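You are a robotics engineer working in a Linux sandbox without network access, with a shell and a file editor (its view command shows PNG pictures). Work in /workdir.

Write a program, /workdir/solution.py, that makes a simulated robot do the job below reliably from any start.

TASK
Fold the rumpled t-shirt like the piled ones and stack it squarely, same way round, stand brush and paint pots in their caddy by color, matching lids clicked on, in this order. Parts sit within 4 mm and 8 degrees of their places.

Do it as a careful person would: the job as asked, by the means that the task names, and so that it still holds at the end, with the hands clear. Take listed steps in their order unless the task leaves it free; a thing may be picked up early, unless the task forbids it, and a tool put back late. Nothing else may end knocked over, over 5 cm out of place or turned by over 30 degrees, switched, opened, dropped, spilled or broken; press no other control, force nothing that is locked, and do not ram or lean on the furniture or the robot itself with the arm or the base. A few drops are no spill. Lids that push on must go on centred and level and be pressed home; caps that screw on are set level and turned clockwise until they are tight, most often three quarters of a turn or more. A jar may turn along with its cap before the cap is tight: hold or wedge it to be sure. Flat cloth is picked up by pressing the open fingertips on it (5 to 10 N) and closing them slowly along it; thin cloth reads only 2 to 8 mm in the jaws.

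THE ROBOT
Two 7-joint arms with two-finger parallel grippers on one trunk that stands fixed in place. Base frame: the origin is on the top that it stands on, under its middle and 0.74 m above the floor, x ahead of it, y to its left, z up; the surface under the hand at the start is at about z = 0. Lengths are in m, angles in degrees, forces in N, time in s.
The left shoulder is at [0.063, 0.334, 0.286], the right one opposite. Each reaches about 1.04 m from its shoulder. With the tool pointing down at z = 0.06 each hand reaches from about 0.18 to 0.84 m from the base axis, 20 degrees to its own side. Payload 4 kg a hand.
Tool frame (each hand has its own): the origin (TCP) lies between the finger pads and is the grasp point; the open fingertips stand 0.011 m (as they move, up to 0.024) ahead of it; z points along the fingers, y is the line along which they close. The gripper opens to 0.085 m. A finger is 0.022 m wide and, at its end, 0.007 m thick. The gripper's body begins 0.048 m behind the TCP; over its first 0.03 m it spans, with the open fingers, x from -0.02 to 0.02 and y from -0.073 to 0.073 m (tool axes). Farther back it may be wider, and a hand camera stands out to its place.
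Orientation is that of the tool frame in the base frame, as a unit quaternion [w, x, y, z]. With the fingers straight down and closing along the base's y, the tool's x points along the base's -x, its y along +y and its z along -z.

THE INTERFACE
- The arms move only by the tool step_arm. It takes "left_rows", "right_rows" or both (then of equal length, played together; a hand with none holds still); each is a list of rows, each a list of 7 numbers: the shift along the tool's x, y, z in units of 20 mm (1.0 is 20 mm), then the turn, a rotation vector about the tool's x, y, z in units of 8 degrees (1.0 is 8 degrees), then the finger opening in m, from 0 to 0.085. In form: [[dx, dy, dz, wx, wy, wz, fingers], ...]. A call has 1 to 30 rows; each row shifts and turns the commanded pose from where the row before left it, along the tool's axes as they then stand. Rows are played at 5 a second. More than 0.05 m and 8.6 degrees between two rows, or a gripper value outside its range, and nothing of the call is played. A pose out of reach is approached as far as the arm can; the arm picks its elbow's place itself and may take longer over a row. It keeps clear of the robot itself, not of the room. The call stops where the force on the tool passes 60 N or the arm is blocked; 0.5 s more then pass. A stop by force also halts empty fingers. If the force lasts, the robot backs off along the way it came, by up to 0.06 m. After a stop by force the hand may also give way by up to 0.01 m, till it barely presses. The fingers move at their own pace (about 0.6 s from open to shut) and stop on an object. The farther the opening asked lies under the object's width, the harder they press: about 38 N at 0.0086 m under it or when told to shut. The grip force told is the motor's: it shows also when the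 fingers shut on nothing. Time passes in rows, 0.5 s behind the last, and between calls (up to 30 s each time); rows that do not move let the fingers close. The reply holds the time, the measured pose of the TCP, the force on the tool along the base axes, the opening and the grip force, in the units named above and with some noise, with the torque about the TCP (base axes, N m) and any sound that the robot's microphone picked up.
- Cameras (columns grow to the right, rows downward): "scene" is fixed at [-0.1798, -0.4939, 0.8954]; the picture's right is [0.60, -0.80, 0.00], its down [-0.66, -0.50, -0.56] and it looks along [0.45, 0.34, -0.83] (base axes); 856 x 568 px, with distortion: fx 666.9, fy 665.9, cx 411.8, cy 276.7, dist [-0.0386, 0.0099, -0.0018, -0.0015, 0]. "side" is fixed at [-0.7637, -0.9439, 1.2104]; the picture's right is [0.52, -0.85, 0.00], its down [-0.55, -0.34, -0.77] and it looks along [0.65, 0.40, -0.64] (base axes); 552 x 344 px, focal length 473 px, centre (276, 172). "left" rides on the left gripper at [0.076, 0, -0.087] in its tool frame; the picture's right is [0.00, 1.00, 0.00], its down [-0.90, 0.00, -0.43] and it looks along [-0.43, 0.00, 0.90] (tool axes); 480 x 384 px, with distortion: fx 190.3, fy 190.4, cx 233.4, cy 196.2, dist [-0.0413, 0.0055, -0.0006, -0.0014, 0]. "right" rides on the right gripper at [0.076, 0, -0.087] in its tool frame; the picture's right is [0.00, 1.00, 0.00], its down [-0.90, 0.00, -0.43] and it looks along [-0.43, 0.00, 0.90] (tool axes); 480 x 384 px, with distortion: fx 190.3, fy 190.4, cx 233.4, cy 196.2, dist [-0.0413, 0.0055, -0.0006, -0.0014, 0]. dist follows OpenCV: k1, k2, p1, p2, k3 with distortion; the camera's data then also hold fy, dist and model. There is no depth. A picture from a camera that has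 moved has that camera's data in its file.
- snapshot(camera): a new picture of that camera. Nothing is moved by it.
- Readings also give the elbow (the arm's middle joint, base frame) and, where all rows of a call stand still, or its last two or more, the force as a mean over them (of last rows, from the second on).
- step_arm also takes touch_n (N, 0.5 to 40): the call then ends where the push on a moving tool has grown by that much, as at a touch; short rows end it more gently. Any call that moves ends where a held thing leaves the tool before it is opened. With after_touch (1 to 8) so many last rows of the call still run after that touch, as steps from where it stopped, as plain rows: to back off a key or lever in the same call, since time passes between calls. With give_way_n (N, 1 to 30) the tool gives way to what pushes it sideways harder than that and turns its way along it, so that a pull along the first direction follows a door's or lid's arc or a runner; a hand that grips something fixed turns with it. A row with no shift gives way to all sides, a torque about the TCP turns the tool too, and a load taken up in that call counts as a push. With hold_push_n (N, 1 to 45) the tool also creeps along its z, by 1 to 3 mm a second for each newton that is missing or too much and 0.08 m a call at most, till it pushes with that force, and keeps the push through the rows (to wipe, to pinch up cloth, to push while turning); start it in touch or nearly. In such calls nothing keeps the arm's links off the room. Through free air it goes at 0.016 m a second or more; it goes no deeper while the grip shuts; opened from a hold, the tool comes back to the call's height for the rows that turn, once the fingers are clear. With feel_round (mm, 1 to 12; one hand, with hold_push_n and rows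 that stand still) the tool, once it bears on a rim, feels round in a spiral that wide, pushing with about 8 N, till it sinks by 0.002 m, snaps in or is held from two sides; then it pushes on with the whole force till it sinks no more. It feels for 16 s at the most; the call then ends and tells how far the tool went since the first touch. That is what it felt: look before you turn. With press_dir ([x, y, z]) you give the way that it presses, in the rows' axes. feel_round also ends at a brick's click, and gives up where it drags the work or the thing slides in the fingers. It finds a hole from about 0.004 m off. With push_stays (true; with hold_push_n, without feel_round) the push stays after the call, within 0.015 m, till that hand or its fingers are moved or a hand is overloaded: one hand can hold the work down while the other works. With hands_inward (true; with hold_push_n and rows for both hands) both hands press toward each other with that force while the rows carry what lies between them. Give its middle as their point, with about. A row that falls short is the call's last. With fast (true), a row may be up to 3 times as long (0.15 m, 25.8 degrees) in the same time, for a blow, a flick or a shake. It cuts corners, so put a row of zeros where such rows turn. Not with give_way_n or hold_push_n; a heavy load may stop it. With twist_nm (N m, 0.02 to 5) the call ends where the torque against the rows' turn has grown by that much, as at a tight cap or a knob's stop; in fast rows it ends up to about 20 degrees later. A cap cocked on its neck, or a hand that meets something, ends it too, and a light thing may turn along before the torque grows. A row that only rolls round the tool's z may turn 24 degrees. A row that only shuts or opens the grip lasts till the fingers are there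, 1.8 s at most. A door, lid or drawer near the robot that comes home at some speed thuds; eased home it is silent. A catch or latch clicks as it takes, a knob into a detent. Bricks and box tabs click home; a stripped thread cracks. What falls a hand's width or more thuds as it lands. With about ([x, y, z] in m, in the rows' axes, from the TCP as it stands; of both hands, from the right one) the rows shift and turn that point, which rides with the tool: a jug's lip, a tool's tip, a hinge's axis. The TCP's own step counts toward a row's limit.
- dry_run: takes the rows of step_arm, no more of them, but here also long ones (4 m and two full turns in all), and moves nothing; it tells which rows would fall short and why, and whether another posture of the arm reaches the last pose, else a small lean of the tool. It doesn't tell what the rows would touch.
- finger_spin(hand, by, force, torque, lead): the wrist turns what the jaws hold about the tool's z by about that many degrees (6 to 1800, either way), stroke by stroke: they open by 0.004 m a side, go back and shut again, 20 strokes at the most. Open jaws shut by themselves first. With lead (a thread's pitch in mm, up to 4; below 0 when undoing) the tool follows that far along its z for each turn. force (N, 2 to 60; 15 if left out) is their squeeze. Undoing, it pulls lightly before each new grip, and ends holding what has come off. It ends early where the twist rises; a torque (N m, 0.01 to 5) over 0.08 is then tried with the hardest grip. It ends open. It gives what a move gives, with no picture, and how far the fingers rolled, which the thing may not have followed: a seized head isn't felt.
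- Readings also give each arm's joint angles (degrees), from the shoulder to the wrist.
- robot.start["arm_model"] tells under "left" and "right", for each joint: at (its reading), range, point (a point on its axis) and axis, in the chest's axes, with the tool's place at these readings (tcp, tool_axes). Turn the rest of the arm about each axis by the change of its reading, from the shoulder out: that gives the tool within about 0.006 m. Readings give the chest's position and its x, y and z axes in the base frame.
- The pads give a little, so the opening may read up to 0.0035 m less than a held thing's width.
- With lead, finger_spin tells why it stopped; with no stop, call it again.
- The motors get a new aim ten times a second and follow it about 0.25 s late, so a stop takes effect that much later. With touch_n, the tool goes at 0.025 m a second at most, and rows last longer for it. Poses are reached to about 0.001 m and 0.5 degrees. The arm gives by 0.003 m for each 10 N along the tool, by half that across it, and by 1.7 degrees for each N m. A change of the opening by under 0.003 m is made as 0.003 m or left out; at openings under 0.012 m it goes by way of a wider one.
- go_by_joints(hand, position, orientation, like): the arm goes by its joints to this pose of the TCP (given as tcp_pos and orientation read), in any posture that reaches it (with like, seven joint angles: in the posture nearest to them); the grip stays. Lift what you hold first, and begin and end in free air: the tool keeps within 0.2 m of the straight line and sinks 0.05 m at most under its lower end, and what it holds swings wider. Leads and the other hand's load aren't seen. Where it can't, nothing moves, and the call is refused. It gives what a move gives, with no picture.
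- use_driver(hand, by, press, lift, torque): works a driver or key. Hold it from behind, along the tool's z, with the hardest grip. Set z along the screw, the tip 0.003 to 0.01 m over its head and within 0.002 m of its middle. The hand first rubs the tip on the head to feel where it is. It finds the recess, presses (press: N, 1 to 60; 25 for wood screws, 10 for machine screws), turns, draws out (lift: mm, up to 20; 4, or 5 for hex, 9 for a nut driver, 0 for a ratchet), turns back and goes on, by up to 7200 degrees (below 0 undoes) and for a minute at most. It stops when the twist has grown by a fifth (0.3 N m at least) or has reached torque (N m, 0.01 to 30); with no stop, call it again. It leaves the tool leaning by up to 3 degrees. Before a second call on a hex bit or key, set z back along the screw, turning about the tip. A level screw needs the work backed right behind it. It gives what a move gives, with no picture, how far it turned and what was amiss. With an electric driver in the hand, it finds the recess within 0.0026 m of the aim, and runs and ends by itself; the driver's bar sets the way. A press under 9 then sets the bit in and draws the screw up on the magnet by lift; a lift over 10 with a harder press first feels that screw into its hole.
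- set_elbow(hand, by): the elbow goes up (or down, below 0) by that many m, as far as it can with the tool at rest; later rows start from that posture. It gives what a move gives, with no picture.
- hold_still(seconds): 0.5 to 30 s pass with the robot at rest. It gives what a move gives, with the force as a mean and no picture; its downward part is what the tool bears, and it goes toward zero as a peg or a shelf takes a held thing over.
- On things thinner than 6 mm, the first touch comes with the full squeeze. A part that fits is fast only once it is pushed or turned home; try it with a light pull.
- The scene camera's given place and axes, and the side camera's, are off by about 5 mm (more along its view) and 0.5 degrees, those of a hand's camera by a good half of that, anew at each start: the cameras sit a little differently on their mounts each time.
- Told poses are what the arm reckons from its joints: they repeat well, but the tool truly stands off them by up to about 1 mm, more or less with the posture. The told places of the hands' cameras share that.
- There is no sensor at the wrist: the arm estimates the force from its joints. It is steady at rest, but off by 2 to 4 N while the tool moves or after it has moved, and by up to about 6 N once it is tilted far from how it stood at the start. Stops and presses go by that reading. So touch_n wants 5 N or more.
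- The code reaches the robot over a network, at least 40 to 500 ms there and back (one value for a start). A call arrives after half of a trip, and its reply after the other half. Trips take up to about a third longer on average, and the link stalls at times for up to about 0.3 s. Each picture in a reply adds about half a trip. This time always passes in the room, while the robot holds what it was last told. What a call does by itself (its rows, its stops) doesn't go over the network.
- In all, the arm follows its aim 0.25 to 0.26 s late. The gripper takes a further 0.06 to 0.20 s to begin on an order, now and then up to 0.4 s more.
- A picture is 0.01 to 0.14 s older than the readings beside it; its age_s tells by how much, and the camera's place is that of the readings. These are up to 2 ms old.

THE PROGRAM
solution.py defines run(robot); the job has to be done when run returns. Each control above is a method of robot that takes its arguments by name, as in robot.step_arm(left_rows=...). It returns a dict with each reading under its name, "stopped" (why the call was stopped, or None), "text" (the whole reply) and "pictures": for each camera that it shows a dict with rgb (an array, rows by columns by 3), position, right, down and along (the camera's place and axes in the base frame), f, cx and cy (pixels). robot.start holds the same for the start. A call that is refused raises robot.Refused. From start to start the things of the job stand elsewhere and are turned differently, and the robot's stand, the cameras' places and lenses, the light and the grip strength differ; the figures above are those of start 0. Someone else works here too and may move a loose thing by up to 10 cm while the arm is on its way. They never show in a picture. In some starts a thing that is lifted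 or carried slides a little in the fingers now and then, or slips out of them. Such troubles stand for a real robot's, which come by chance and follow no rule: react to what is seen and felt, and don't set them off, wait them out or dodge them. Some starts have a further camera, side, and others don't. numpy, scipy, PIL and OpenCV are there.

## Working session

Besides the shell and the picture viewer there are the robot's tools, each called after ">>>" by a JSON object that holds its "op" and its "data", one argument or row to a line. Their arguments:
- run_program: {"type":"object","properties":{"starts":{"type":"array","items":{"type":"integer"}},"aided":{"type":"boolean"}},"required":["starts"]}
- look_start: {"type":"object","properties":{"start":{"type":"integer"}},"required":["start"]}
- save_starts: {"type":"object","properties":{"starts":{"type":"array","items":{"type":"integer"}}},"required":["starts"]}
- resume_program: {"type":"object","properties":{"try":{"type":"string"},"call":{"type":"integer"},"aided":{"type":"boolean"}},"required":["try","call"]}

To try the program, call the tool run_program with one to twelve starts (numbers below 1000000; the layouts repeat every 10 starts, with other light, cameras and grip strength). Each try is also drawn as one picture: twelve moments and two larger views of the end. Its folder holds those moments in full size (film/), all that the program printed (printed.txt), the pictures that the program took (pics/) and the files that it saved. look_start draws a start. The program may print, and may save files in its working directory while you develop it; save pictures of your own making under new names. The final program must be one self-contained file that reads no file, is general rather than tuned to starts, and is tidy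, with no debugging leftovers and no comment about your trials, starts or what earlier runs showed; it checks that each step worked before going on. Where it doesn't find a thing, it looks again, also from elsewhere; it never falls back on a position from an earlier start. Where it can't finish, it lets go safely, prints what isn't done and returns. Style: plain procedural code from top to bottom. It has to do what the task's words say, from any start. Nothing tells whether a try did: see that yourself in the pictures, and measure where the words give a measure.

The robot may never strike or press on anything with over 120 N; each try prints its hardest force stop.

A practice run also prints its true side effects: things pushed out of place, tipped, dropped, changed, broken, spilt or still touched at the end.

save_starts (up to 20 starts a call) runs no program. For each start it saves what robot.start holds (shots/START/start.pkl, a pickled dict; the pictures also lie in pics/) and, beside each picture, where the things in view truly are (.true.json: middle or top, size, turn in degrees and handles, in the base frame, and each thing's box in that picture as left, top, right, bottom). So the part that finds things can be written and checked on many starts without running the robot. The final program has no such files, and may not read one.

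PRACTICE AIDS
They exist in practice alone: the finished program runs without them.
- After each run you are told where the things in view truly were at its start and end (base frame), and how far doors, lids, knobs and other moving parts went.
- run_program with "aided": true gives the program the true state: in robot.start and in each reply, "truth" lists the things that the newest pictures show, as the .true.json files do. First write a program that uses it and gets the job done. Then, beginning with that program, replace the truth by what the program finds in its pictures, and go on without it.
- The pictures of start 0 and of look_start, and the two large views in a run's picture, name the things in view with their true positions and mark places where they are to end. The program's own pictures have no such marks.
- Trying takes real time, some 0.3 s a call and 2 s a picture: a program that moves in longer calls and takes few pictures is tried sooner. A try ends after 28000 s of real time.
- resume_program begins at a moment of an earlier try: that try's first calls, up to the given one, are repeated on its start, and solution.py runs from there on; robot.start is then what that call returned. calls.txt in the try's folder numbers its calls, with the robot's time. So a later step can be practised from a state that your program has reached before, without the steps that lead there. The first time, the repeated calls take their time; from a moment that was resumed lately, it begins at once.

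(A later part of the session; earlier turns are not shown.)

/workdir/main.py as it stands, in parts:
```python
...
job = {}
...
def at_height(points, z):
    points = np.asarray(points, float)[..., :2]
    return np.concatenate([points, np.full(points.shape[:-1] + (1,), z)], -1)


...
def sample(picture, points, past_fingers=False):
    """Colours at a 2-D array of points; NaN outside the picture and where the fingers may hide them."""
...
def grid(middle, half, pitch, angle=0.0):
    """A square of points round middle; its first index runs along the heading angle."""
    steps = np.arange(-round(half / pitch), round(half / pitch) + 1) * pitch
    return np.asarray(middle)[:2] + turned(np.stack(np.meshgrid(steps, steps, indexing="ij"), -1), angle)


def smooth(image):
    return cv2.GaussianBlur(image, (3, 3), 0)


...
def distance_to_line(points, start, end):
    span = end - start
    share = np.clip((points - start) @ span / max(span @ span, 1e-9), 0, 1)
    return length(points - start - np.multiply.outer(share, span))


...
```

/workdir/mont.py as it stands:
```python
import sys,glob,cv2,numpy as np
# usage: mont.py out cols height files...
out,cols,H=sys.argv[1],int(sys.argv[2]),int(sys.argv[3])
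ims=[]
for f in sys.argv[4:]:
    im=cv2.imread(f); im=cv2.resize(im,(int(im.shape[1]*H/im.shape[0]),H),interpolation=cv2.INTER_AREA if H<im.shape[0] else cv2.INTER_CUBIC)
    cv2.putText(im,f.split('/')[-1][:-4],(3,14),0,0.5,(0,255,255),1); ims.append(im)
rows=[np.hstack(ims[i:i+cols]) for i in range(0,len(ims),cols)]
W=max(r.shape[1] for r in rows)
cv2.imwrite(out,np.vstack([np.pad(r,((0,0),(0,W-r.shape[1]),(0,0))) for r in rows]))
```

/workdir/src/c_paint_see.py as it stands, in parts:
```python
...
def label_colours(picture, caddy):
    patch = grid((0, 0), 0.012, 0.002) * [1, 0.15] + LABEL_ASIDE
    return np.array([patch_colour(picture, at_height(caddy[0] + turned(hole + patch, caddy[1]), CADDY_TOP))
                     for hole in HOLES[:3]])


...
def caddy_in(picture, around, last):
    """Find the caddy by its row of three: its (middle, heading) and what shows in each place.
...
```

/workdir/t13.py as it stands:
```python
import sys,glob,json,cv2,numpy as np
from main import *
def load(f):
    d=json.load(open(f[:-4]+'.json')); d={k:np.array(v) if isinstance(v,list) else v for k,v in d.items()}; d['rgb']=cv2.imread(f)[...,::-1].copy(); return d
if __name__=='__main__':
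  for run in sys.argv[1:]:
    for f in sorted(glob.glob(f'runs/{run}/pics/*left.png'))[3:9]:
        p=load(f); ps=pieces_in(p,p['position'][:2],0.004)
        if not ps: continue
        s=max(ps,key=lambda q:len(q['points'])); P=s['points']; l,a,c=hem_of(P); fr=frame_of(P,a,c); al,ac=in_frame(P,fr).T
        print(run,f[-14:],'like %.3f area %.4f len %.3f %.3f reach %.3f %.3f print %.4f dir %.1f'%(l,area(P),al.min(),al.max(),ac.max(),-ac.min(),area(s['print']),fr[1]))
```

>>> {"op": "run_program", "data": {
  "starts": [140,141,142,144,147,152,153,154]
}}

```text
start 140: the program ran to its end; ended at 166 s after 115 calls; force stops 0; side effects: none; picture: runs/051_start140/film.png
truly, at the start (base frame, m): purple t-shirt middle [0.14, -0.099, 0.032], its own corners (two of the hem, then the upper outer ends) [[0.094, -0.18, 0.004], [0.162, -0.13, 0.001], [0.242, -0.096, 0.003], [0.052, -0.063, 0.009]], the middle of its top edge [0.165, -0.012, 0.01], 22% lying open; orange paint pot middle [0.364, -0.435, 0.028], turned -45.0 degrees; black paint pot middle [0.415, -0.486, 0.028], turned -45.0 degrees; green paint pot middle [0.313, -0.384, 0.028], turned -45.0 degrees; stencil brush middle [0.272, -0.527, 0.042], turned -45.0 degrees; orange pot lid middle [0.37, -0.537, 0.012], turned -45.0 degrees; black pot lid middle [0.262, -0.429, 0.012], turned -45.0 degrees; green pot lid middle [0.316, -0.483, 0.012], turned -45.0 degrees; paint caddy middle [0.428, -0.371, 0.018], turned -45.0 degrees; paint board middle [0.357, -0.442, 0.003], turned -45.0 degrees
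truly, at the end (base frame, m): purple t-shirt middle [0.14, -0.099, 0.032], its own corners (two of the hem, then the upper outer ends) [[0.094, -0.18, 0.004], [0.162, -0.13, 0.001], [0.242, -0.096, 0.003], [0.052, -0.063, 0.009]], the middle of its top edge [0.165, -0.012, 0.01], 22% lying open; orange paint pot middle [0.378, -0.313, 0.034], turned -44.0 degrees; black paint pot middle [0.418, -0.352, 0.034], turned 40.0 degrees; green paint pot middle [0.457, -0.392, 0.034], turned -45.0 degrees; stencil brush middle [0.492, -0.427, 0.046], turned -24.0 degrees; orange pot lid middle [0.37, -0.537, 0.012], turned -45.0 degrees; black pot lid middle [0.262, -0.429, 0.012], turned -45.0 degrees; green pot lid middle [0.316, -0.483, 0.012], turned -45.0 degrees; paint caddy middle [0.428, -0.371, 0.018], turned -45.0 degrees; paint board middle [0.357, -0.442, 0.003], turned -45.0 degrees; orange napkin middle [0.737, -0.148, 0.014], its own corners [[0.801, -0.157, 0.001], [0.782, -0.065, 0.004], [0.633, -0.167, 0.001], [0.773, -0.258, 0.001]], 34% lying open

start 141: the program ran to its end; ended at 140 s after 92 calls; force stops 0; side effects: none; picture: runs/051_start141/film.png
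truly, at the start (base frame, m): purple t-shirt middle [0.104, -0.134, 0.032], its own corners (two of the hem, then the upper outer ends) [[0.059, -0.216, 0.004], [0.127, -0.165, 0.001], [0.207, -0.132, 0.003], [0.017, -0.099, 0.009]], the middle of its top edge [0.129, -0.047, 0.01], 22% lying open; orange paint pot middle [0.329, -0.47, 0.028], turned -45.0 degrees; black paint pot middle [0.38, -0.521, 0.028], turned -45.0 degrees; green paint pot middle [0.278, -0.419, 0.028], turned -45.0 degrees; stencil brush middle [0.237, -0.562, 0.042], turned -45.0 degrees; orange pot lid middle [0.334, -0.572, 0.012], turned -45.0 degrees; black pot lid middle [0.227, -0.465, 0.012], turned -45.0 degrees; green pot lid middle [0.281, -0.518, 0.012], turned -45.0 degrees; paint caddy middle [0.392, -0.407, 0.018], turned -45.0 degrees; paint board middle [0.322, -0.477, 0.003], turned -45.0 degrees
truly, at the end (base frame, m): purple t-shirt middle [0.104, -0.134, 0.032], its own corners (two of the hem, then the upper outer ends) [[0.059, -0.216, 0.004], [0.127, -0.165, 0.001], [0.207, -0.132, 0.003], [0.017, -0.099, 0.009]], the middle of its top edge [0.129, -0.047, 0.01], 22% lying open; orange paint pot middle [0.343, -0.348, 0.034], turned -45.0 degrees; black paint pot middle [0.352, -0.47, 0.026], turned -45.0 degrees; green paint pot middle [0.278, -0.419, 0.028], turned -45.0 degrees; stencil brush middle [0.458, -0.462, 0.046], turned -33.0 degrees; orange pot lid middle [0.334, -0.572, 0.012], turned -45.0 degrees; black pot lid middle [0.227, -0.465, 0.012], turned -45.0 degrees; green pot lid middle [0.281, -0.518, 0.012], turned -45.0 degrees; orange napkin middle [0.701, -0.183, 0.014], its own corners [[0.766, -0.192, 0.001], [0.746, -0.101, 0.004],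 [0.598, -0.202, 0.001], [0.738, -0.294, 0.001]], 34% lying open; paint caddy middle [0.393, -0.407, 0.018], turned -45.0 degrees; paint board middle [0.322, -0.477, 0.003], turned -45.0 degrees
Stopped: a pot is not to be seen. Not done: stand the brush and the pots in the caddy; click the lids on.

start 142: the program ran to its end; ended at 153 s after 106 calls; force stops 0; side effects: none; picture: runs/051_start142/film.png
truly, at the start (base frame, m): purple t-shirt middle [0.069, -0.169, 0.032], its own corners (two of the hem, then the upper outer ends) [[0.023, -0.251, 0.004], [0.091, -0.201, 0.001], [0.172, -0.167, 0.003], [-0.018, -0.134, 0.009]], the middle of its top edge [0.094, -0.082, 0.01], 22% lying open; orange paint pot middle [0.293, -0.506, 0.028], turned -45.0 degrees; black paint pot middle [0.344, -0.556, 0.028], turned -45.0 degrees; green paint pot middle [0.243, -0.455, 0.028], turned -45.0 degrees; stencil brush middle [0.202, -0.598, 0.042], turned -45.0 degrees; orange pot lid middle [0.299, -0.607, 0.012], turned -45.0 degrees; black pot lid middle [0.192, -0.5, 0.012], turned -45.0 degrees; green pot lid middle [0.245, -0.554, 0.012], turned -45.0 degrees; orange napkin middle [0.666, -0.219, 0.014], its own corners [[0.731, -0.228, 0.001], [0.711, -0.136, 0.004], [0.562, -0.237, 0.001], [0.702, -0.329, 0.001]], 34% lying open; paint board middle [0.286, -0.513, 0.003], turned -45.0 degrees
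truly, at the end (base frame, m): purple t-shirt middle [0.069, -0.169, 0.032], its own corners (two of the hem, then the upper outer ends) [[0.023, -0.251, 0.004], [0.091, -0.201, 0.001], [0.172, -0.167, 0.003], [-0.018, -0.134, 0.009]], the middle of its top edge [0.094, -0.082, 0.01], 22% lying open; orange paint pot middle [0.308, -0.384, 0.034], turned -45.0 degrees; black paint pot middle [0.347, -0.423, 0.034], turned -66.0 degrees; green paint pot middle [0.387, -0.463, 0.034], turned -45.0 degrees; stencil brush middle [0.422, -0.498, 0.046], turned -26.0 degrees; orange pot lid middle [0.299, -0.607, 0.012], turned -45.0 degrees; black pot lid middle [0.192, -0.5, 0.012], turned -45.0 degrees; green pot lid middle [0.245, -0.554, 0.012], turned -45.0 degrees; paint caddy middle [0.357, -0.442, 0.018], turned -45.0 degrees; paint board middle [0.286, -0.513, 0.003], turned -45.0 degrees; folded purple t-shirt middle [-0.094, 0.21, 0.03], turned -65.0 degrees

start 144: the program ran to its end; ended at 184 s after 124 calls; force stops 0; side effects: none; picture: runs/051_start144/film.png
truly, at the start (base frame, m): purple t-shirt middle [0.14, -0.169, 0.032], its own corners (two of the hem, then the upper outer ends) [[0.094, -0.251, 0.004], [0.162, -0.201, 0.001], [0.242, -0.167, 0.003], [0.052, -0.134, 0.009]], the middle of its top edge [0.165, -0.082, 0.01], 22% lying open; orange paint pot middle [0.364, -0.506, 0.028], turned -45.0 degrees; black paint pot middle [0.415, -0.556, 0.028], turned -45.0 degrees; green paint pot middle [0.313, -0.455, 0.028], turned -45.0 degrees; stencil brush middle [0.272, -0.598, 0.042], turned -45.0 degrees; orange pot lid middle [0.37, -0.607, 0.012], turned -45.0 degrees; black pot lid middle [0.262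, -0.5, 0.012], turned -45.0 degrees; green pot lid middle [0.316, -0.554, 0.012], turned -45.0 degrees; paint caddy middle [0.428, -0.442, 0.018], turned -45.0 degrees; paint board middle [0.357, -0.513, 0.003], turned -45.0 degrees
truly, at the end (base frame, m): purple t-shirt middle [0.14, -0.169, 0.032], its own corners (two of the hem, then the upper outer ends) [[0.094, -0.251, 0.004], [0.162, -0.201, 0.001], [0.242, -0.167, 0.003], [0.052, -0.134, 0.009]], the middle of its top edge [0.165, -0.082, 0.01], 22% lying open; orange paint pot middle [0.378, -0.385, 0.034], turned -44.0 degrees; black paint pot middle [0.418, -0.424, 0.034], turned -45.0 degrees; green paint pot middle [0.457, -0.464, 0.034], turned -45.0 degrees; stencil brush middle [0.492, -0.498, 0.046], turned -9.0 degrees; orange pot lid middle [0.37, -0.607, 0.012], turned -45.0 degrees; black pot lid middle [0.262, -0.5, 0.012], turned -45.0 degrees; green pot lid middle [0.316, -0.554, 0.012], turned -45.0 degrees; paint caddy middle [0.428, -0.442, 0.018], turned -45.0 degrees; paint board middle [0.357, -0.513, 0.003], turned -45.0 degrees; folded purple t-shirt middle [-0.064, 0.188, 0.03], turned -52.0 degrees; folded purple t-shirt middle [-0.063, 0.194, 0.01], turned -54.0 degrees

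start 147: the program ran to its end; ended at 184 s after 115 calls; force stops 0; side effects: none; picture: runs/051_start147/film.png
truly, at the start (base frame, m): purple t-shirt middle [0.069, -0.169, 0.032], its own corners (two of the hem, then the upper outer ends) [[0.023, -0.251, 0.004], [0.091, -0.201, 0.001], [0.172, -0.167, 0.003], [-0.018, -0.134, 0.009]], the middle of its top edge [0.094, -0.082, 0.01], 22% lying open; orange paint pot middle [0.293, -0.506, 0.028], turned -45.0 degrees; black paint pot middle [0.344, -0.556, 0.028], turned -45.0 degrees; green paint pot middle [0.243, -0.455, 0.028], turned -45.0 degrees; stencil brush middle [0.202, -0.598, 0.042], turned -45.0 degrees; orange pot lid middle [0.299, -0.607, 0.012], turned -45.0 degrees; black pot lid middle [0.192, -0.5, 0.012], turned -45.0 degrees; green pot lid middle [0.245, -0.554, 0.012], turned -45.0 degrees; orange napkin middle [0.666, -0.219, 0.014], its own corners [[0.731, -0.228, 0.001], [0.711, -0.136, 0.004], [0.562, -0.237, 0.001], [0.702, -0.329, 0.001]], 34% lying open; paint board middle [0.286, -0.513, 0.003], turned -45.0 degrees
truly, at the end (base frame, m): purple t-shirt middle [0.069, -0.169, 0.032], its own corners (two of the hem, then the upper outer ends) [[0.023, -0.251, 0.004], [0.091, -0.201, 0.001], [0.172, -0.167, 0.003], [-0.018, -0.134, 0.009]], the middle of its top edge [0.094, -0.082, 0.01], 22% lying open; orange paint pot middle [0.307, -0.384, 0.034], turned -45.0 degrees; black paint pot middle [0.347, -0.424, 0.034], turned -45.0 degrees; green paint pot middle [0.386, -0.463, 0.034], turned -46.0 degrees; stencil brush middle [0.421, -0.498, 0.046], turned -111.0 degrees; orange pot lid middle [0.299, -0.607, 0.012], turned -45.0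 degrees; black pot lid middle [0.192, -0.5, 0.012], turned -45.0 degrees; green pot lid middle [0.245, -0.554, 0.012], turned -45.0 degrees; paint caddy middle [0.357, -0.442, 0.018], turned -45.0 degrees; paint board middle [0.286, -0.513, 0.003], turned -45.0 degrees

start 152: the program ran to its end; ended at 150 s after 107 calls; force stops 0; side effects: none; picture: runs/051_start152/film.png
truly, at the start (base frame, m): purple t-shirt middle [0.069, -0.169, 0.032], its own corners (two of the hem, then the upper outer ends) [[0.023, -0.251, 0.004], [0.091, -0.201, 0.001], [0.172, -0.167, 0.003], [-0.018, -0.134, 0.009]], the middle of its top edge [0.094, -0.082, 0.01], 22% lying open; orange paint pot middle [0.293, -0.506, 0.028], turned -45.0 degrees; black paint pot middle [0.344, -0.556, 0.028], turned -45.0 degrees; green paint pot middle [0.243, -0.455, 0.028], turned -45.0 degrees; stencil brush middle [0.202, -0.598, 0.042], turned -45.0 degrees; orange pot lid middle [0.299, -0.607, 0.012], turned -45.0 degrees; black pot lid middle [0.192, -0.5, 0.012], turned -45.0 degrees; green pot lid middle [0.245, -0.554, 0.012], turned -45.0 degrees; orange napkin middle [0.666, -0.219, 0.014], its own corners [[0.731, -0.228, 0.001], [0.711, -0.136, 0.004], [0.562, -0.237, 0.001], [0.702, -0.329, 0.001]], 34% lying open; paint board middle [0.286, -0.513, 0.003], turned -45.0 degrees
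truly, at the end (base frame, m): purple t-shirt middle [0.069, -0.169, 0.032], its own corners (two of the hem, then the upper outer ends) [[0.023, -0.251, 0.004], [0.091, -0.201, 0.001], [0.172, -0.167, 0.003], [-0.018, -0.134, 0.009]], the middle of its top edge [0.094, -0.082, 0.01], 22% lying open; orange paint pot middle [0.309, -0.384, 0.034], turned -26.0 degrees; black paint pot middle [0.349, -0.424, 0.034], turned -45.0 degrees; green paint pot middle [0.388, -0.462, 0.034], turned -45.0 degrees; stencil brush middle [0.422, -0.499, 0.046], turned -26.0 degrees; orange pot lid middle [0.299, -0.607, 0.012], turned -45.0 degrees; black pot lid middle [0.192, -0.5, 0.012], turned -45.0 degrees; green pot lid middle [0.245, -0.554, 0.012], turned -45.0 degrees; paint caddy middle [0.358, -0.442, 0.018], turned -45.0 degrees; paint board middle [0.286, -0.513, 0.003], turned -45.0 degrees; folded purple t-shirt middle [-0.094, 0.21, 0.03], turned -65.0 degrees

start 153: the program ran to its end; ended at 132 s after 94 calls; force stops 0; side effects: none; picture: runs/051_start153/film.png
truly, at the start (base frame, m): purple t-shirt middle [0.14, -0.169, 0.032], its own corners (two of the hem, then the upper outer ends) [[0.094, -0.251, 0.004], [0.162, -0.201, 0.001], [0.242, -0.167, 0.003], [0.052, -0.134, 0.009]], the middle of its top edge [0.165, -0.082, 0.01], 22% lying open; orange paint pot middle [0.364, -0.506, 0.028], turned -45.0 degrees; black paint pot middle [0.415, -0.556, 0.028], turned -45.0 degrees; green paint pot middle [0.313, -0.455, 0.028], turned -45.0 degrees; stencil brush middle [0.272, -0.598, 0.042], turned -45.0 degrees; orange pot lid middle [0.37, -0.607, 0.012], turned -45.0 degrees; black pot lid middle [0.262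, -0.5, 0.012], turned -45.0 degrees; green pot lid middle [0.316, -0.554, 0.012], turned -45.0 degrees; paint board middle [0.357, -0.513, 0.003], turned -45.0 degrees; paint caddy middle [0.428, -0.442, 0.018], turned -45.0 degrees
truly, at the end (base frame, m): purple t-shirt middle [0.14, -0.169, 0.032], its own corners (two of the hem, then the upper outer ends) [[0.094, -0.251, 0.004], [0.162, -0.201, 0.001], [0.242, -0.167, 0.003], [0.052, -0.134, 0.009]], the middle of its top edge [0.165, -0.082, 0.01], 22% lying open; orange paint pot middle [0.378, -0.383, 0.034], turned -45.0 degrees; black paint pot middle [0.418, -0.424, 0.034], turned -45.0 degrees; green paint pot middle [0.458, -0.462, 0.034], turned -12.0 degrees; stencil brush middle [0.493, -0.498, 0.046], turned -36.0 degrees; orange pot lid middle [0.37, -0.607, 0.012], turned -45.0 degrees; black pot lid middle [0.262, -0.5, 0.012], turned -45.0 degrees; green pot lid middle [0.316, -0.554, 0.012], turned -45.0 degrees; paint caddy middle [0.428, -0.442, 0.018], turned -45.0 degrees; paint board middle [0.357, -0.513, 0.003], turned -45.0 degrees

start 154: the program ran to its end; ended at 211 s after 141 calls; force stops 0; side effects: none; picture: runs/051_start154/film.png
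truly, at the start (base frame, m): purple t-shirt middle [0.14, -0.169, 0.032], its own corners (two of the hem, then the upper outer ends) [[0.094, -0.251, 0.004], [0.162, -0.201, 0.001], [0.242, -0.167, 0.003], [0.052, -0.134, 0.009]], the middle of its top edge [0.165, -0.082, 0.01], 22% lying open; orange paint pot middle [0.364, -0.506, 0.028], turned -45.0 degrees; black paint pot middle [0.415, -0.556, 0.028], turned -45.0 degrees; green paint pot middle [0.313, -0.455, 0.028], turned -45.0 degrees; stencil brush middle [0.272, -0.598, 0.042], turned -45.0 degrees; orange pot lid middle [0.37, -0.607, 0.012], turned -45.0 degrees; black pot lid middle [0.262, -0.5, 0.012], turned -45.0 degrees; green pot lid middle [0.316, -0.554, 0.012], turned -45.0 degrees; paint board middle [0.357, -0.513, 0.003], turned -45.0 degrees; paint caddy middle [0.428, -0.442, 0.018], turned -45.0 degrees
truly, at the end (base frame, m): purple t-shirt middle [0.14, -0.169, 0.032], its own corners (two of the hem, then the upper outer ends) [[0.094, -0.251, 0.004], [0.162, -0.201, 0.001], [0.242, -0.167, 0.003], [0.052, -0.134, 0.009]], the middle of its top edge [0.165, -0.082, 0.01], 22% lying open; orange paint pot middle [0.378, -0.385, 0.034], turned -46.0 degrees; black paint pot middle [0.416, -0.424, 0.034], turned -12.0 degrees; green paint pot middle [0.455, -0.463, 0.034], turned -42.0 degrees; stencil brush middle [0.491, -0.498, 0.046], turned -16.0 degrees; orange pot lid middle [0.37, -0.607, 0.012], turned -45.0 degrees; black pot lid middle [0.262, -0.5, 0.012], turned -45.0 degrees; green pot lid middle [0.316, -0.554, 0.012], turned -45.0 degrees; paint caddy middle [0.427, -0.442, 0.018], turned -45.0 degrees; paint board middle [0.357, -0.513, 0.003], turned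 -45.0 degrees; folded purple t-shirt middle [-0.064, 0.188, 0.03], turned -52.0 degrees; folded purple t-shirt middle [-0.063, 0.194, 0.01], turned -54.0 degrees
```

```bash
cd /workdir; for k in 140 141 142 144 147 152 153 154; do echo == $k; grep -E "DROPPED|STAND_UP|LYING_IN.*-> \(|PUT_BACK|GRIP.*False|TAKE.*None|SHORT|left the" runs/051_start$k/log.txt | cut -c1-200; done; grep -A22 "LYING_IN.*-> (" runs/051_start140/log.txt | tail -26 | cut -c1-200
```

```text
== 140
LYING_IN <pic> [ 0.3511 -0.4493] brush 3 -> ([ 0.2613 -0.5575  0.015 ], 423.4350)
DROPPED ('pot', 1) 0.5 [ 0.4175 -0.4191] goal [ 0.4185 -0.3525]
PUT_BACK pot 1 [-0.     -0.      0.0059] -> None
LYING_IN <pic> [ 0.4283 -0.3706] pot 1 -> ([ 0.3842 -0.4397  0.05  ], 225.0000)
LYING_IN <pic> [ 0.3842 -0.4397  0.05  ] pot 1 -> ([ 0.3871 -0.4453  0.026 ], 225.0000)
STAND_UP pot [ 0.3871 -0.4453  0.026 ] 225.0000 -> [ 0.4639 -0.0735]
== 141
LYING_IN <pic> [ 0.3142 -0.4833] brush 3 -> ([ 0.2226 -0.5909  0.015 ], 429.4441)
DROPPED ('pot', 1) 0.65 [ 0.3812 -0.4338] goal [ 0.3821 -0.3871]
PUT_BACK pot 1 [-0.0001  0.      0.006 ] -> None
LYING_IN <pic> [ 0.3137 -0.4829] pot 1 -> ([ 0.3516 -0.47    0.026 ], 225.0000)
LYING_IN <pic> [ 0.392  -0.4056] pot 1 -> ([ 0.3483 -0.4658  0.05  ], 223.6678)
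LYING_IN <pic> [ 0.3578 -0.3695] pot 1 -> ([ 0.3455 -0.4623  0.05  ], 220.2364)
LYING_IN <pic> [ 0.218  -0.5656] pot 1 -> ([ 0.3577 -0.4648  0.026 ], 229.7636)
== 142
DROPPED ('pot', 1) 0.78 [ 0.3471 -0.4534] goal [ 0.3476 -0.4242]
PUT_BACK pot 1 [ 0.0002 -0.      0.0061] -> None
== 144
DROPPED ('brush', 3) 0.15 [ 0.3059 -0.5834] goal [ 0.493  -0.4991]
PUT_BACK brush 3 [-0.0002 -0.      0.0032] -> None
LYING_IN <pic> [ 0.2726 -0.5986  0.078 ] brush 3 -> ([ 0.3101 -0.6321  0.015 ], 270.0000)
LYING_IN <pic> [ 0.3101 -0.6321  0.015 ] brush 3 -> ([ 0.3101 -0.6311  0.015 ], 270.0000)
STAND_UP brush [ 0.3101 -0.6311  0.015 ] 270.0000 -> [ 0.4337 -0.1094]
== 147
DROPPED ('brush', 3) 0.92 [ 0.4046 -0.5065] goal [ 0.4222 -0.4985]
PUT_BACK brush 3 [ 0.     -0.      0.0024] -> None
LYING_IN <pic> [ 0.4293 -0.3904  0.078 ] brush 3 -> ([ 0.4539 -0.3667  0.015 ], 310.2364)
LYING_IN <pic> [ 0.4539 -0.3667  0.015 ] brush 3 -> ([ 0.4545 -0.3666  0.015 ], 310.6014)
STAND_UP brush [ 0.4545 -0.3666  0.015 ] 310.6014 -> [ 0.3906 -0.1511]
== 152
DROPPED ('pot', 0) 0.1 [ 0.2962 -0.4933] goal [ 0.3088 -0.3832]
PUT_BACK pot 0 [0.0005 0.     0.0056] -> None
LYING_IN <pic> [ 0.2947 -0.505   0.05  ] pot 0 -> ([ 0.2952 -0.4984  0.026 ], 302.1957)
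STAND_UP pot [ 0.2952 -0.4984  0.026 ] 302.1957 -> [ 0.396  -0.1414]
== 153
DROPPED ('pot', 2) 0.1 [ 0.3269 -0.4554] goal [ 0.4573 -0.4628]
PUT_BACK pot 2 [0.0002 0.     0.0058] -> None
== 154
LYING_IN <pic> [ 0.349  -0.5196] brush 3 -> ([ 0.2557 -0.6281  0.015 ], 419.0363)
DROPPED ('brush', 3) 0.0 [ 0.2725 -0.5985] goal [ 0.4925 -0.4995]
PUT_BACK brush 3 [ 0.0007 -0.      0.0031] -> None
LYING_IN <pic> [ 0.272  -0.5979  0.078 ] brush 3 -> ([ 0.2715 -0.6194  0.015 ], 270.0000)
LYING_IN <pic> [ 0.2715 -0.6194  0.015 ] brush 3 -> ([ 0.272  -0.6189  0.015 ], 270.0000)
STAND_UP brush [ 0.272  -0.6189  0.015 ] 270.0000 -> [ 0.4337 -0.1094]
#91 t=146.5 rt=197  r[0.4155, -0.4799, 0.1004] F[0.1, -0.3, -1.8] o=0.0/24.0 q3=-23 ev=-0.17 STOP stopped in row 6 (right hand): the held thing left the tool 
PUT_BACK pot 1 [0.0002 0.     0.0057] -> None
GRIP pot [  0.3131  -0.4549   0.0557 294.8188  -0.       0.          nan] 0.0250 -> False
TAKE pot 2 -> None
LYING_IN <pic> [ 0.4283 -0.3706] pot 1 -> ([ 0.3842 -0.4397  0.05  ], 225.0000)
#72 t=97.8 rt=132  r[0.409, -0.4734, 0.1348] F[-0.2, -1.6, -1.2] o=0.0512/0.1 q3=-4 ev=-0.14  
#73 snap right
LYING_IN <pic> [ 0.3842 -0.4397  0.05  ] pot 1 -> ([ 0.3871 -0.4453  0.026 ], 225.0000)
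#74 t=101.2 rt=137  r[0.387, -0.4459, 0.0762] F[1.0, -0.1, 0.2] o=0.0564/0.0 q3=13 ev=-0.08  
#75 t=103.6 rt=139 {'touch_n': 9} r[0.3876, -0.4444, 0.0318] F[0.9, -0.2, 0.1] o=0.0564/0.1 q3=9 ev=-0.07  
#76 t=105.2 rt=141  r[0.3872, -0.4456, 0.0322] F[1.1, -0.1, -0.7] o=0.0396/30.1 q3=9 ev=-0.07  
GRIP pot [  0.3871  -0.4453   0.0317 225.       0.       0.       0.04  ] 0.0450 -> True
#77 t=110.8 rt=147  r[0.4619, -0.0733, 0.038] F[2.4, -1.2, 0.3] o=0.0396/30.9 q3=-8 ev=0.08  
#78 t=112.6 rt=151 {'touch_n': 7} r[0.4621, -0.0727, 0.0264] F[1.3, -1.0, 0.8] o=0.0396/30.8 q3=-6 ev=0.09 STOP stopped in row 5 (right hand): touch 
#79 t=113.6 rt=152  r[0.4622, -0.0727, 0.0263] F[1.6, -1.0, 0.3] o=0.0484/0.2 q3=-6 ev=0.09  
#80 t=116.5 rt=154  r[0.4731, -0.0879, 0.0261] F[-0.8, 0.5, -1.9] o=0.0484/0.0 q3=-37 ev=-0.00  
#81 t=118.0 rt=156  r[0.4732, -0.0879, 0.0261] F[-0.6, 0.4, -1.7] o=0.0396/31.0 q3=-37 ev=-0.00  
#82 t=121.6 rt=162  r[0.4558, -0.0611, 0.0514] F[1.9, -1.3, -0.9] o=0.0396/30.7 q3=10 ev=0.13  
#83 t=123.2 rt=164 {'touch_n': 7} r[0.4558, -0.0614, 0.0417] F[1.5, -0.7, 1.6] o=0.0396/30.5 q3=10 ev=0.14 STOP stopped in row 5 (right hand): touch 
#84 t=124.6 rt=165  r[0.4557, -0.0614, 0.0416] F[1.8, -0.7, 1.1] o=0.0516/0.1 q3=10 ev=0.14  
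#85 t=126.5 rt=168  r[0.4553, -0.0615, 0.135] F[3.2, -0.2, -0.8] o=0.0516/0.0 q3=9 ev=0.09  
#86 t=128.4 rt=170  r[0.4548, -0.0613, 0.1347] F[1.5, 0.3, -0.5] o=0.0516/0.0 q3=-10 ev=0.03  
STAND_UP pot [ 0.3871 -0.4453  0.026 ] 225.0000 -> [ 0.4639 -0.0735]
#87 t=129.4 rt=171  r[0.4887, -0.1102, 0.1347] F[0.5, -0.2, 0.1] o=0.0516/0.1 q3=-9 ev=0.02  
#88 snap right
FIND_THING pot 1 -> [ 0.4597 -0.0664  0.044 ]
#89 t=131.9 rt=175  r[0.4591, -0.0661, 0.0748] F[0.6, 0.0, 0.7] o=0.0568/0.0 q3=-9 ev=0.06  
#90 t=133.7 rt=178 {'touch_n': 9} r[0.4598, -0.0663, 0.0499] F[0.9, -0.7, 0.3] o=0.0568/0.1 q3=-8 ev=0.08  
#91 t=135.4 rt=179  r[0.4599, -0.0662, 0.0502] F[1.0, -0.7, 0.4] o=0.0396/30.3 q3=-8 ev=0.08  
GRIP pot [  0.4597  -0.0664   0.0497 304.2727   0.      -0.          nan] 0.0250 -> True
```

```bash
cd /workdir; k=141; n=$(grep -n DROPPED runs/051_start$k/log.txt | cut -d: -f1); c=$(head -$n runs/051_start$k/log.txt | grep -c "snap right"); f=$(ls runs/051_start$k/pics/*right.png | sed -n "$((c+2)),$((c+9))p"); python mont.py v/a.png 4 384 $f; tail -n +$n runs/051_start$k/log.txt | grep -v "^#" | cut -c1-150 | head -30
```

```text
DROPPED ('pot', 1) 0.65 [ 0.3812 -0.4338] goal [ 0.3821 -0.3871]
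PUT_BACK pot 1 [-0.0001  0.      0.006 ] -> None
IS_SEATED pot 1 -> False
TARGET_FOR pot 1 -> [ 0.382  -0.3875  0.03  ]
LYING_IN <pic> [ 0.3797 -0.5205  0.05  ] pot 1 -> None
LYING_IN <pic> [ 0.3137 -0.4829] pot 1 -> ([ 0.3516 -0.47    0.026 ], 225.0000)
LYING_IN <pic> [ 0.3516 -0.47    0.026 ] pot 1 -> None
LYING_IN <pic> [ 0.392  -0.4056] pot 1 -> ([ 0.3483 -0.4658  0.05  ], 223.6678)
LYING_IN <pic> [ 0.3483 -0.4658  0.05  ] pot 1 -> None
LYING_IN <pic> [ 0.3578 -0.3695] pot 1 -> ([ 0.3455 -0.4623  0.05  ], 220.2364)
LYING_IN <pic> [ 0.3455 -0.4623  0.05  ] pot 1 -> None
LYING_IN <pic> [ 0.218  -0.5656] pot 1 -> ([ 0.3577 -0.4648  0.026 ], 229.7636)
LYING_IN <pic> [ 0.3577 -0.4648  0.026 ] pot 1 -> None
LYING_IN <pic> [ 0.2105 -0.4216] pot 1 -> None
LYING_IN <pic> [ 0.3932 -0.251 ] pot 1 -> None
LYING_IN <pic> [ 0.1084 -0.5936] pot 1 -> None
LYING_IN <pic> [ 0.428 -0.115] pot 1 -> None
```

View /workdir/v/a.png

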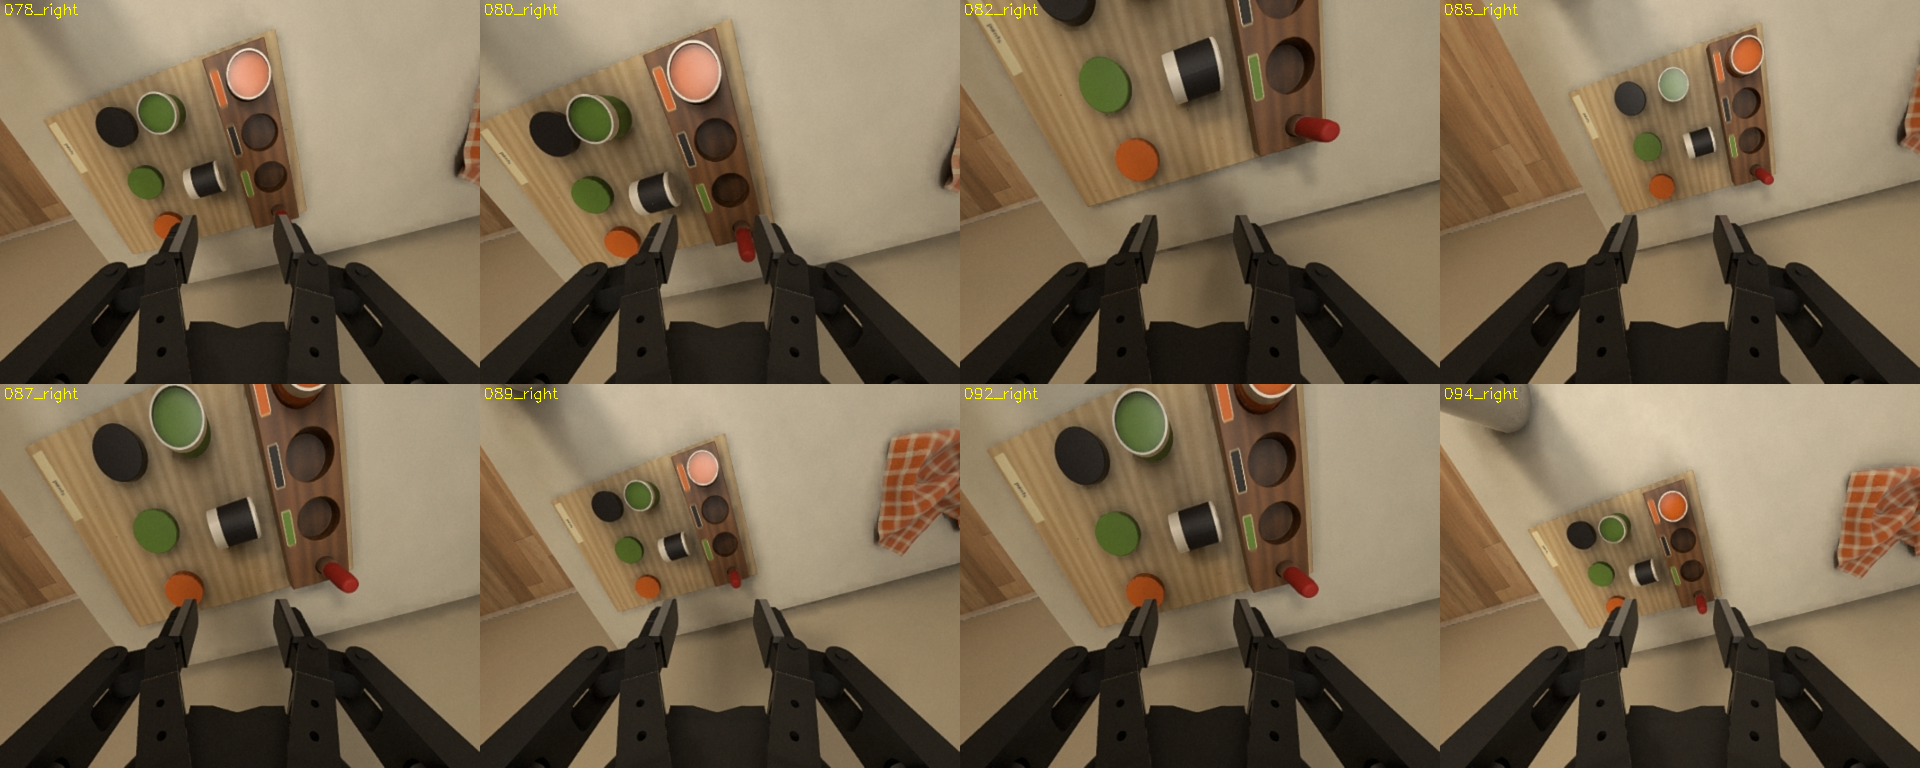

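```bash
cd /workdir; grep -B9 -A26 "left the" runs/051_start154/log.txt | cut -c1-170; grep -B6 -A14 "GRIP.*False" runs/051_start154/log.txt | cut -c1-170; cat > t22.py <<'E'
import sys,glob,re
from t13 import *
def labels_of(run):
    fs=sorted(glob.glob(f'runs/{run}/pics/*right.png'))[1:8]
    job.update(labels=None,caddy=None)
    for f in fs:
        p=load(f); c,_=caddy_in(p,p['position'][:2],None)
        if c is not None and p['position'][2]<0.27: return c,label_colours(p,c)
ims=[]
for run,pic,num,at in [('051_start141','082',1,(0.3516,-0.47)),('051_start141','087',1,(0.3516,-0.47)),('051_start152',None,0,(0.2952,-0.4984)),('051_start140',None,1,(0.3871,-0.4453))]:
    c,L=labels_of(run); print(L)
    if pic is None:
        t=open(f'runs/{run}/log.txt').read().split('STAND_UP')[0].count('snap right'); f=sorted(glob.glob(f'runs/{run}/pics/*right.png'))[t]
    else: f=f'runs/{run}/pics/{pic}_right.png'
    p=load(f); C=smooth(sample(p,at_height(grid(at,0.05,0.001),0.026))); lab=L[num]
    d=distance_to_line(C,0.4*lab,1.3*lab); d2=np.minimum(d,distance_to_line(C,lab,lab+60))
    ims.append(np.vstack([np.nan_to_num(C)[...,::-1],np.dstack([(d<22)*255.]*3),np.dstack([(d2<22)*255.]*3)]))
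cv2.imwrite('v/a.png',cv2.resize(np.hstack(ims),None,fx=3,fy=3))
E
python t22.py
```

```text
TARGET_FOR pot 1 -> [ 0.4172 -0.4239  0.03  ]
#86 t=138.4 rt=187  r[0.4321, -0.5969, 0.1361] F[0.3, 0.3, -2.6] o=0.0508/0.0 q3=-24 ev=-0.22  
#87 snap right
FIND_THING pot 1 -> [ 0.4148 -0.5567  0.05  ]
#88 t=141.4 rt=190  r[0.4143, -0.5578, 0.0808] F[-0.8, -0.9, -1.4] o=0.0557/0.1 q3=-21 ev=-0.21  
#89 t=143.3 rt=192 {'touch_n': 9} r[0.4155, -0.5558, 0.0555] F[-0.2, -1.6, -0.5] o=0.0557/0.1 q3=-19 ev=-0.20  
#90 t=144.8 rt=193  r[0.4143, -0.5572, 0.0557] F[0.4, -1.5, -0.6] o=0.04/28.8 q3=-19 ev=-0.20  
GRIP pot [  0.4148  -0.5567   0.0557 294.7822   0.      -0.          nan] 0.0250 -> True
TAKE pot 1 -> [0.0002 0.     0.0057]
#91 t=146.5 rt=197  r[0.4155, -0.4799, 0.1004] F[0.1, -0.3, -1.8] o=0.0/24.0 q3=-23 ev=-0.17 STOP stopped in row 6 (right hand): the held thing left the tool 
#92 t=147.8 rt=198  r[0.4156, -0.4796, 0.1004] F[-0.2, -0.4, -1.5] o=0.0516/0.0 q3=-23 ev=-0.17  
#93 t=148.8 rt=199  r[0.4159, -0.4798, 0.1349] F[0.0, -0.2, -1.6] o=0.0516/0.0 q3=-25 ev=-0.18  
PUT_BACK pot 1 [0.0002 0.     0.0057] -> None
#94 t=149.7 rt=200  r[0.4106, -0.4793, 0.1706] F[0.1, -1.3, -1.7] o=0.0516/0.1 q3=-27 ev=-0.19  
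#95 snap right
IS_SEATED pot 1 -> False
#96 t=151.6 rt=203  r[0.4356, -0.4622, 0.1342] F[-0.4, 0.4, -0.9] o=0.0516/0.0 q3=-25 ev=-0.17  
#97 snap right
TARGET_FOR pot 1 -> [ 0.4171 -0.4238  0.03  ]
#98 t=154.3 rt=206  r[0.4337, -0.5954, 0.1346] F[-1.9, -0.8, -1.3] o=0.0516/0.0 q3=-24 ev=-0.22  
#99 snap right
#100 t=156.7 rt=210  r[0.4277, -0.5605, 0.1346] F[0.3, -0.5, -1.8] o=0.0516/0.0 q3=-25 ev=-0.21  
#101 snap right
FIND_THING pot 1 -> [ 0.4097 -0.5214  0.05  ]
#102 t=159.4 rt=214  r[0.4096, -0.5223, 0.0803] F[0.0, 0.9, -1.1] o=0.0568/0.1 q3=-14 ev=-0.17  
#103 t=161.2 rt=215 {'touch_n': 9} r[0.41, -0.5211, 0.056] F[0.2, 0.2, -1.0] o=0.0568/0.0 q3=-12 ev=-0.17  
#104 t=163.0 rt=218  r[0.4099, -0.5215, 0.0565] F[0.3, 0.5, -0.9] o=0.0397/30.3 q3=-12 ev=-0.17  
GRIP pot [  0.4097  -0.5214   0.0557 256.6054   0.       0.          nan] 0.0250 -> True
TAKE pot 1 -> [ 0.     -0.      0.0065]
#105 t=165.2 rt=222  r[0.417, -0.4235, 0.0997] F[-0.8, -1.3, -2.4] o=0.0397/29.1 q3=-26 ev=-0.16  
#106 t=166.2 rt=223  r[0.4171, -0.4241, 0.0976] F[-0.5, -0.9, -2.4] o=0.0397/30.0 q3=-25 ev=-0.16  
#107 t=169.2 rt=228 {'touch_n': 7} r[0.4165, -0.4239, 0.0623] F[-1.1, -0.9, 0.0] o=0.0397/29.8 q3=-22 ev=-0.14 STOP stopped in row 11 (right hand): touch 
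#108 snap right
AFTER_SLIDE pot [ 0.     -0.      0.0065] -> [0.     0.     0.0055]
#109 t=170.7 rt=231  r[0.4165, -0.4239, 0.0623] F[-1.1, -1.0, -0.5] o=0.0516/0.0 q3=-22 ev=-0.14  
#110 t=171.8 rt=232  r[0.4172, -0.4235, 0.1352] F[-0.1, 0.4, -1.8] o=0.0516/0.1 q3=-29 ev=-0.17  
FIND_THING pot 2 -> [ 0.3131 -0.4549  0.05  ]
#117 t=179.3 rt=244  r[0.3134, -0.4543, 0.08] F[0.0, 1.1, -0.6] o=0.0563/0.2 q3=-25 ev=-0.20  
#118 t=181.0 rt=245 {'touch_n': 9} r[0.3132, -0.4551, 0.0553] F[0.2, 0.4, -0.2] o=0.0563/0.1 q3=-20 ev=-0.19  
#119 t=182.4 rt=247  r[0.3131, -0.4549, 0.0559] F[0.6, 0.2, -0.2] o=0.0/23.4 q3=-20 ev=-0.19  
#120 t=183.9 rt=248  r[0.3131, -0.4549, 0.0558] F[0.7, 0.2, -0.2] o=0.0513/0.0 q3=-20 ev=-0.19  
#121 t=185.1 rt=249  r[0.3123, -0.4552, 0.1357] F[-0.4, -0.2, -2.8] o=0.0513/0.0 q3=-33 ev=-0.21  
GRIP pot [  0.3131  -0.4549   0.0557 294.8188  -0.       0.          nan] 0.0250 -> False
TAKE pot 2 -> None
#122 t=186.7 rt=250  r[0.4123, -0.4804, 0.1692] F[-1.1, -1.1, -1.0] o=0.0513/0.0 q3=-32 ev=-0.20  
#123 snap right
IS_SEATED pot 2 -> False
#124 t=188.7 rt=253  r[0.4735, -0.5032, 0.1347] F[-0.9, 0.4, -1.9] o=0.0513/0.1 q3=-29 ev=-0.19  
#125 snap right
TARGET_FOR pot 2 -> [ 0.4566 -0.4637  0.03  ]
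#126 t=190.6 rt=256  r[0.331, -0.4929, 0.1355] F[-1.5, -0.1, -1.2] o=0.0513/0.0 q3=-32 ev=-0.23  
#127 snap right
#128 t=192.5 rt=260  r[0.3676, -0.5376, 0.1346] F[0.0, 0.7, -1.3] o=0.0513/0.0 q3=-31 ev=-0.23  
#129 snap right
FIND_THING pot 2 -> [ 0.3494 -0.4969  0.05  ]
#130 t=194.9 rt=263  r[0.3489, -0.4961, 0.0803] F[0.2, -0.9, -0.4] o=0.056/0.1 q3=-26 ev=-0.21  
#131 t=196.6 rt=265 {'touch_n': 9} r[0.3498, -0.4972, 0.0559] F[0.0, -0.7, -1.1] o=0.056/0.1 q3=-23 ev=-0.21  
[[219.38704  114.81517   59.231865]
 [ 49.862053  44.407097  37.138916]
 [ 92.76222  112.24867   44.441402]]
[[219.38704  114.81517   59.231865]
 [ 49.862053  44.407097  37.138916]
 [ 92.76222  112.24867   44.441402]]
[[182.93576   91.084785  46.41699 ]
 [ 45.176476  38.229362  31.162498]
 [ 78.863464  90.907104  34.77513 ]]
[[240.3487   121.897736  61.518494]
 [ 56.505978  45.979618  37.51614 ]
 [105.197815 119.46982   45.21289 ]][ WARN:0@2.765] global loadsave.cpp:1063 imwrite_ Unsupported depth image for selected encoder is fallbacked to CV_8U.
```

View /workdir/v/a.png

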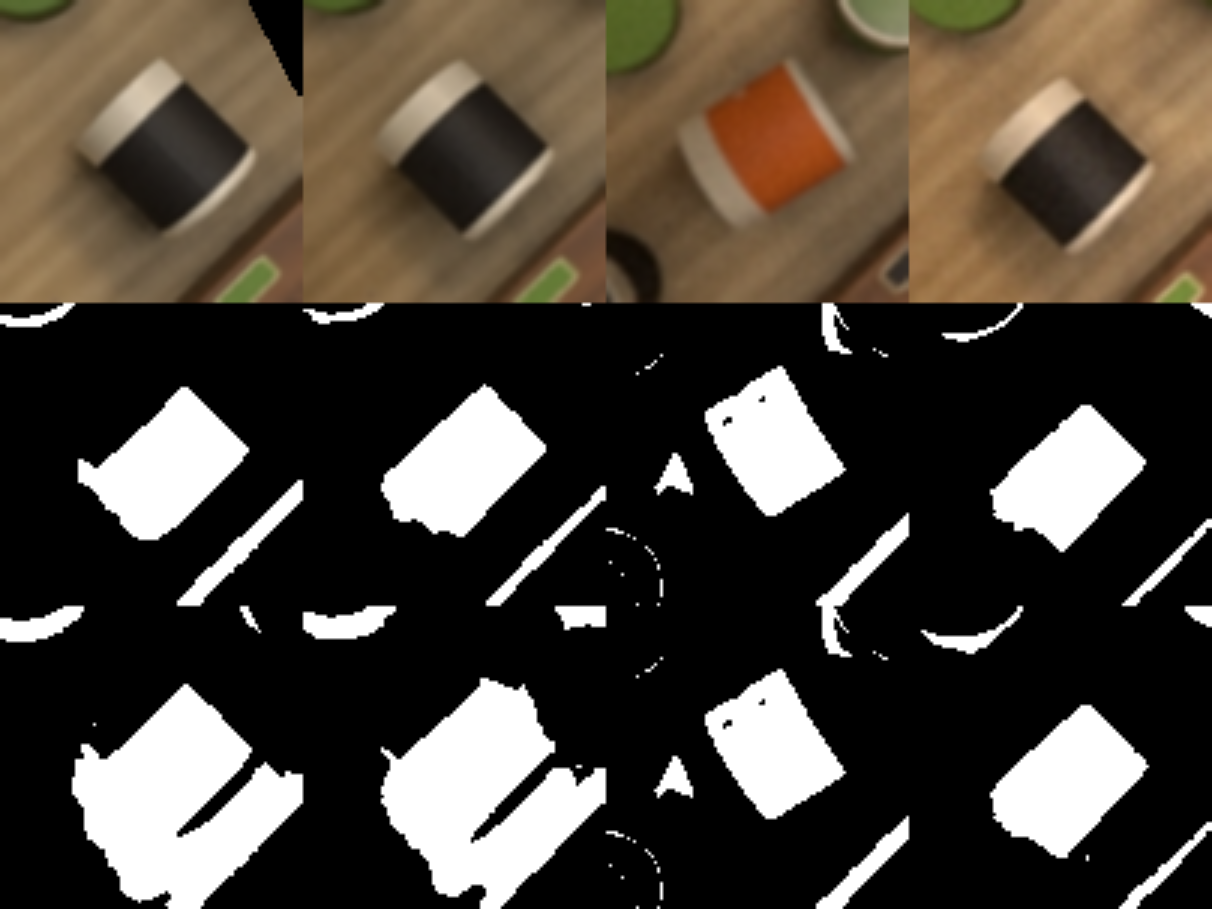

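```bash
cd /workdir; sed -i 's/d=distance_to_line(C,0.4\*lab,1.3\*lab); d2=.*/d=distance_to_line(C,0.4*lab,1.2*lab)*22\/(0.1*length(lab)+6); d2=distance_to_line(C,0.4*lab,1.1*lab)*22\/(0.1*length(lab)+6)/' t22.py; python t22.py >/dev/null 2>&1
```

```text
(no output)
```

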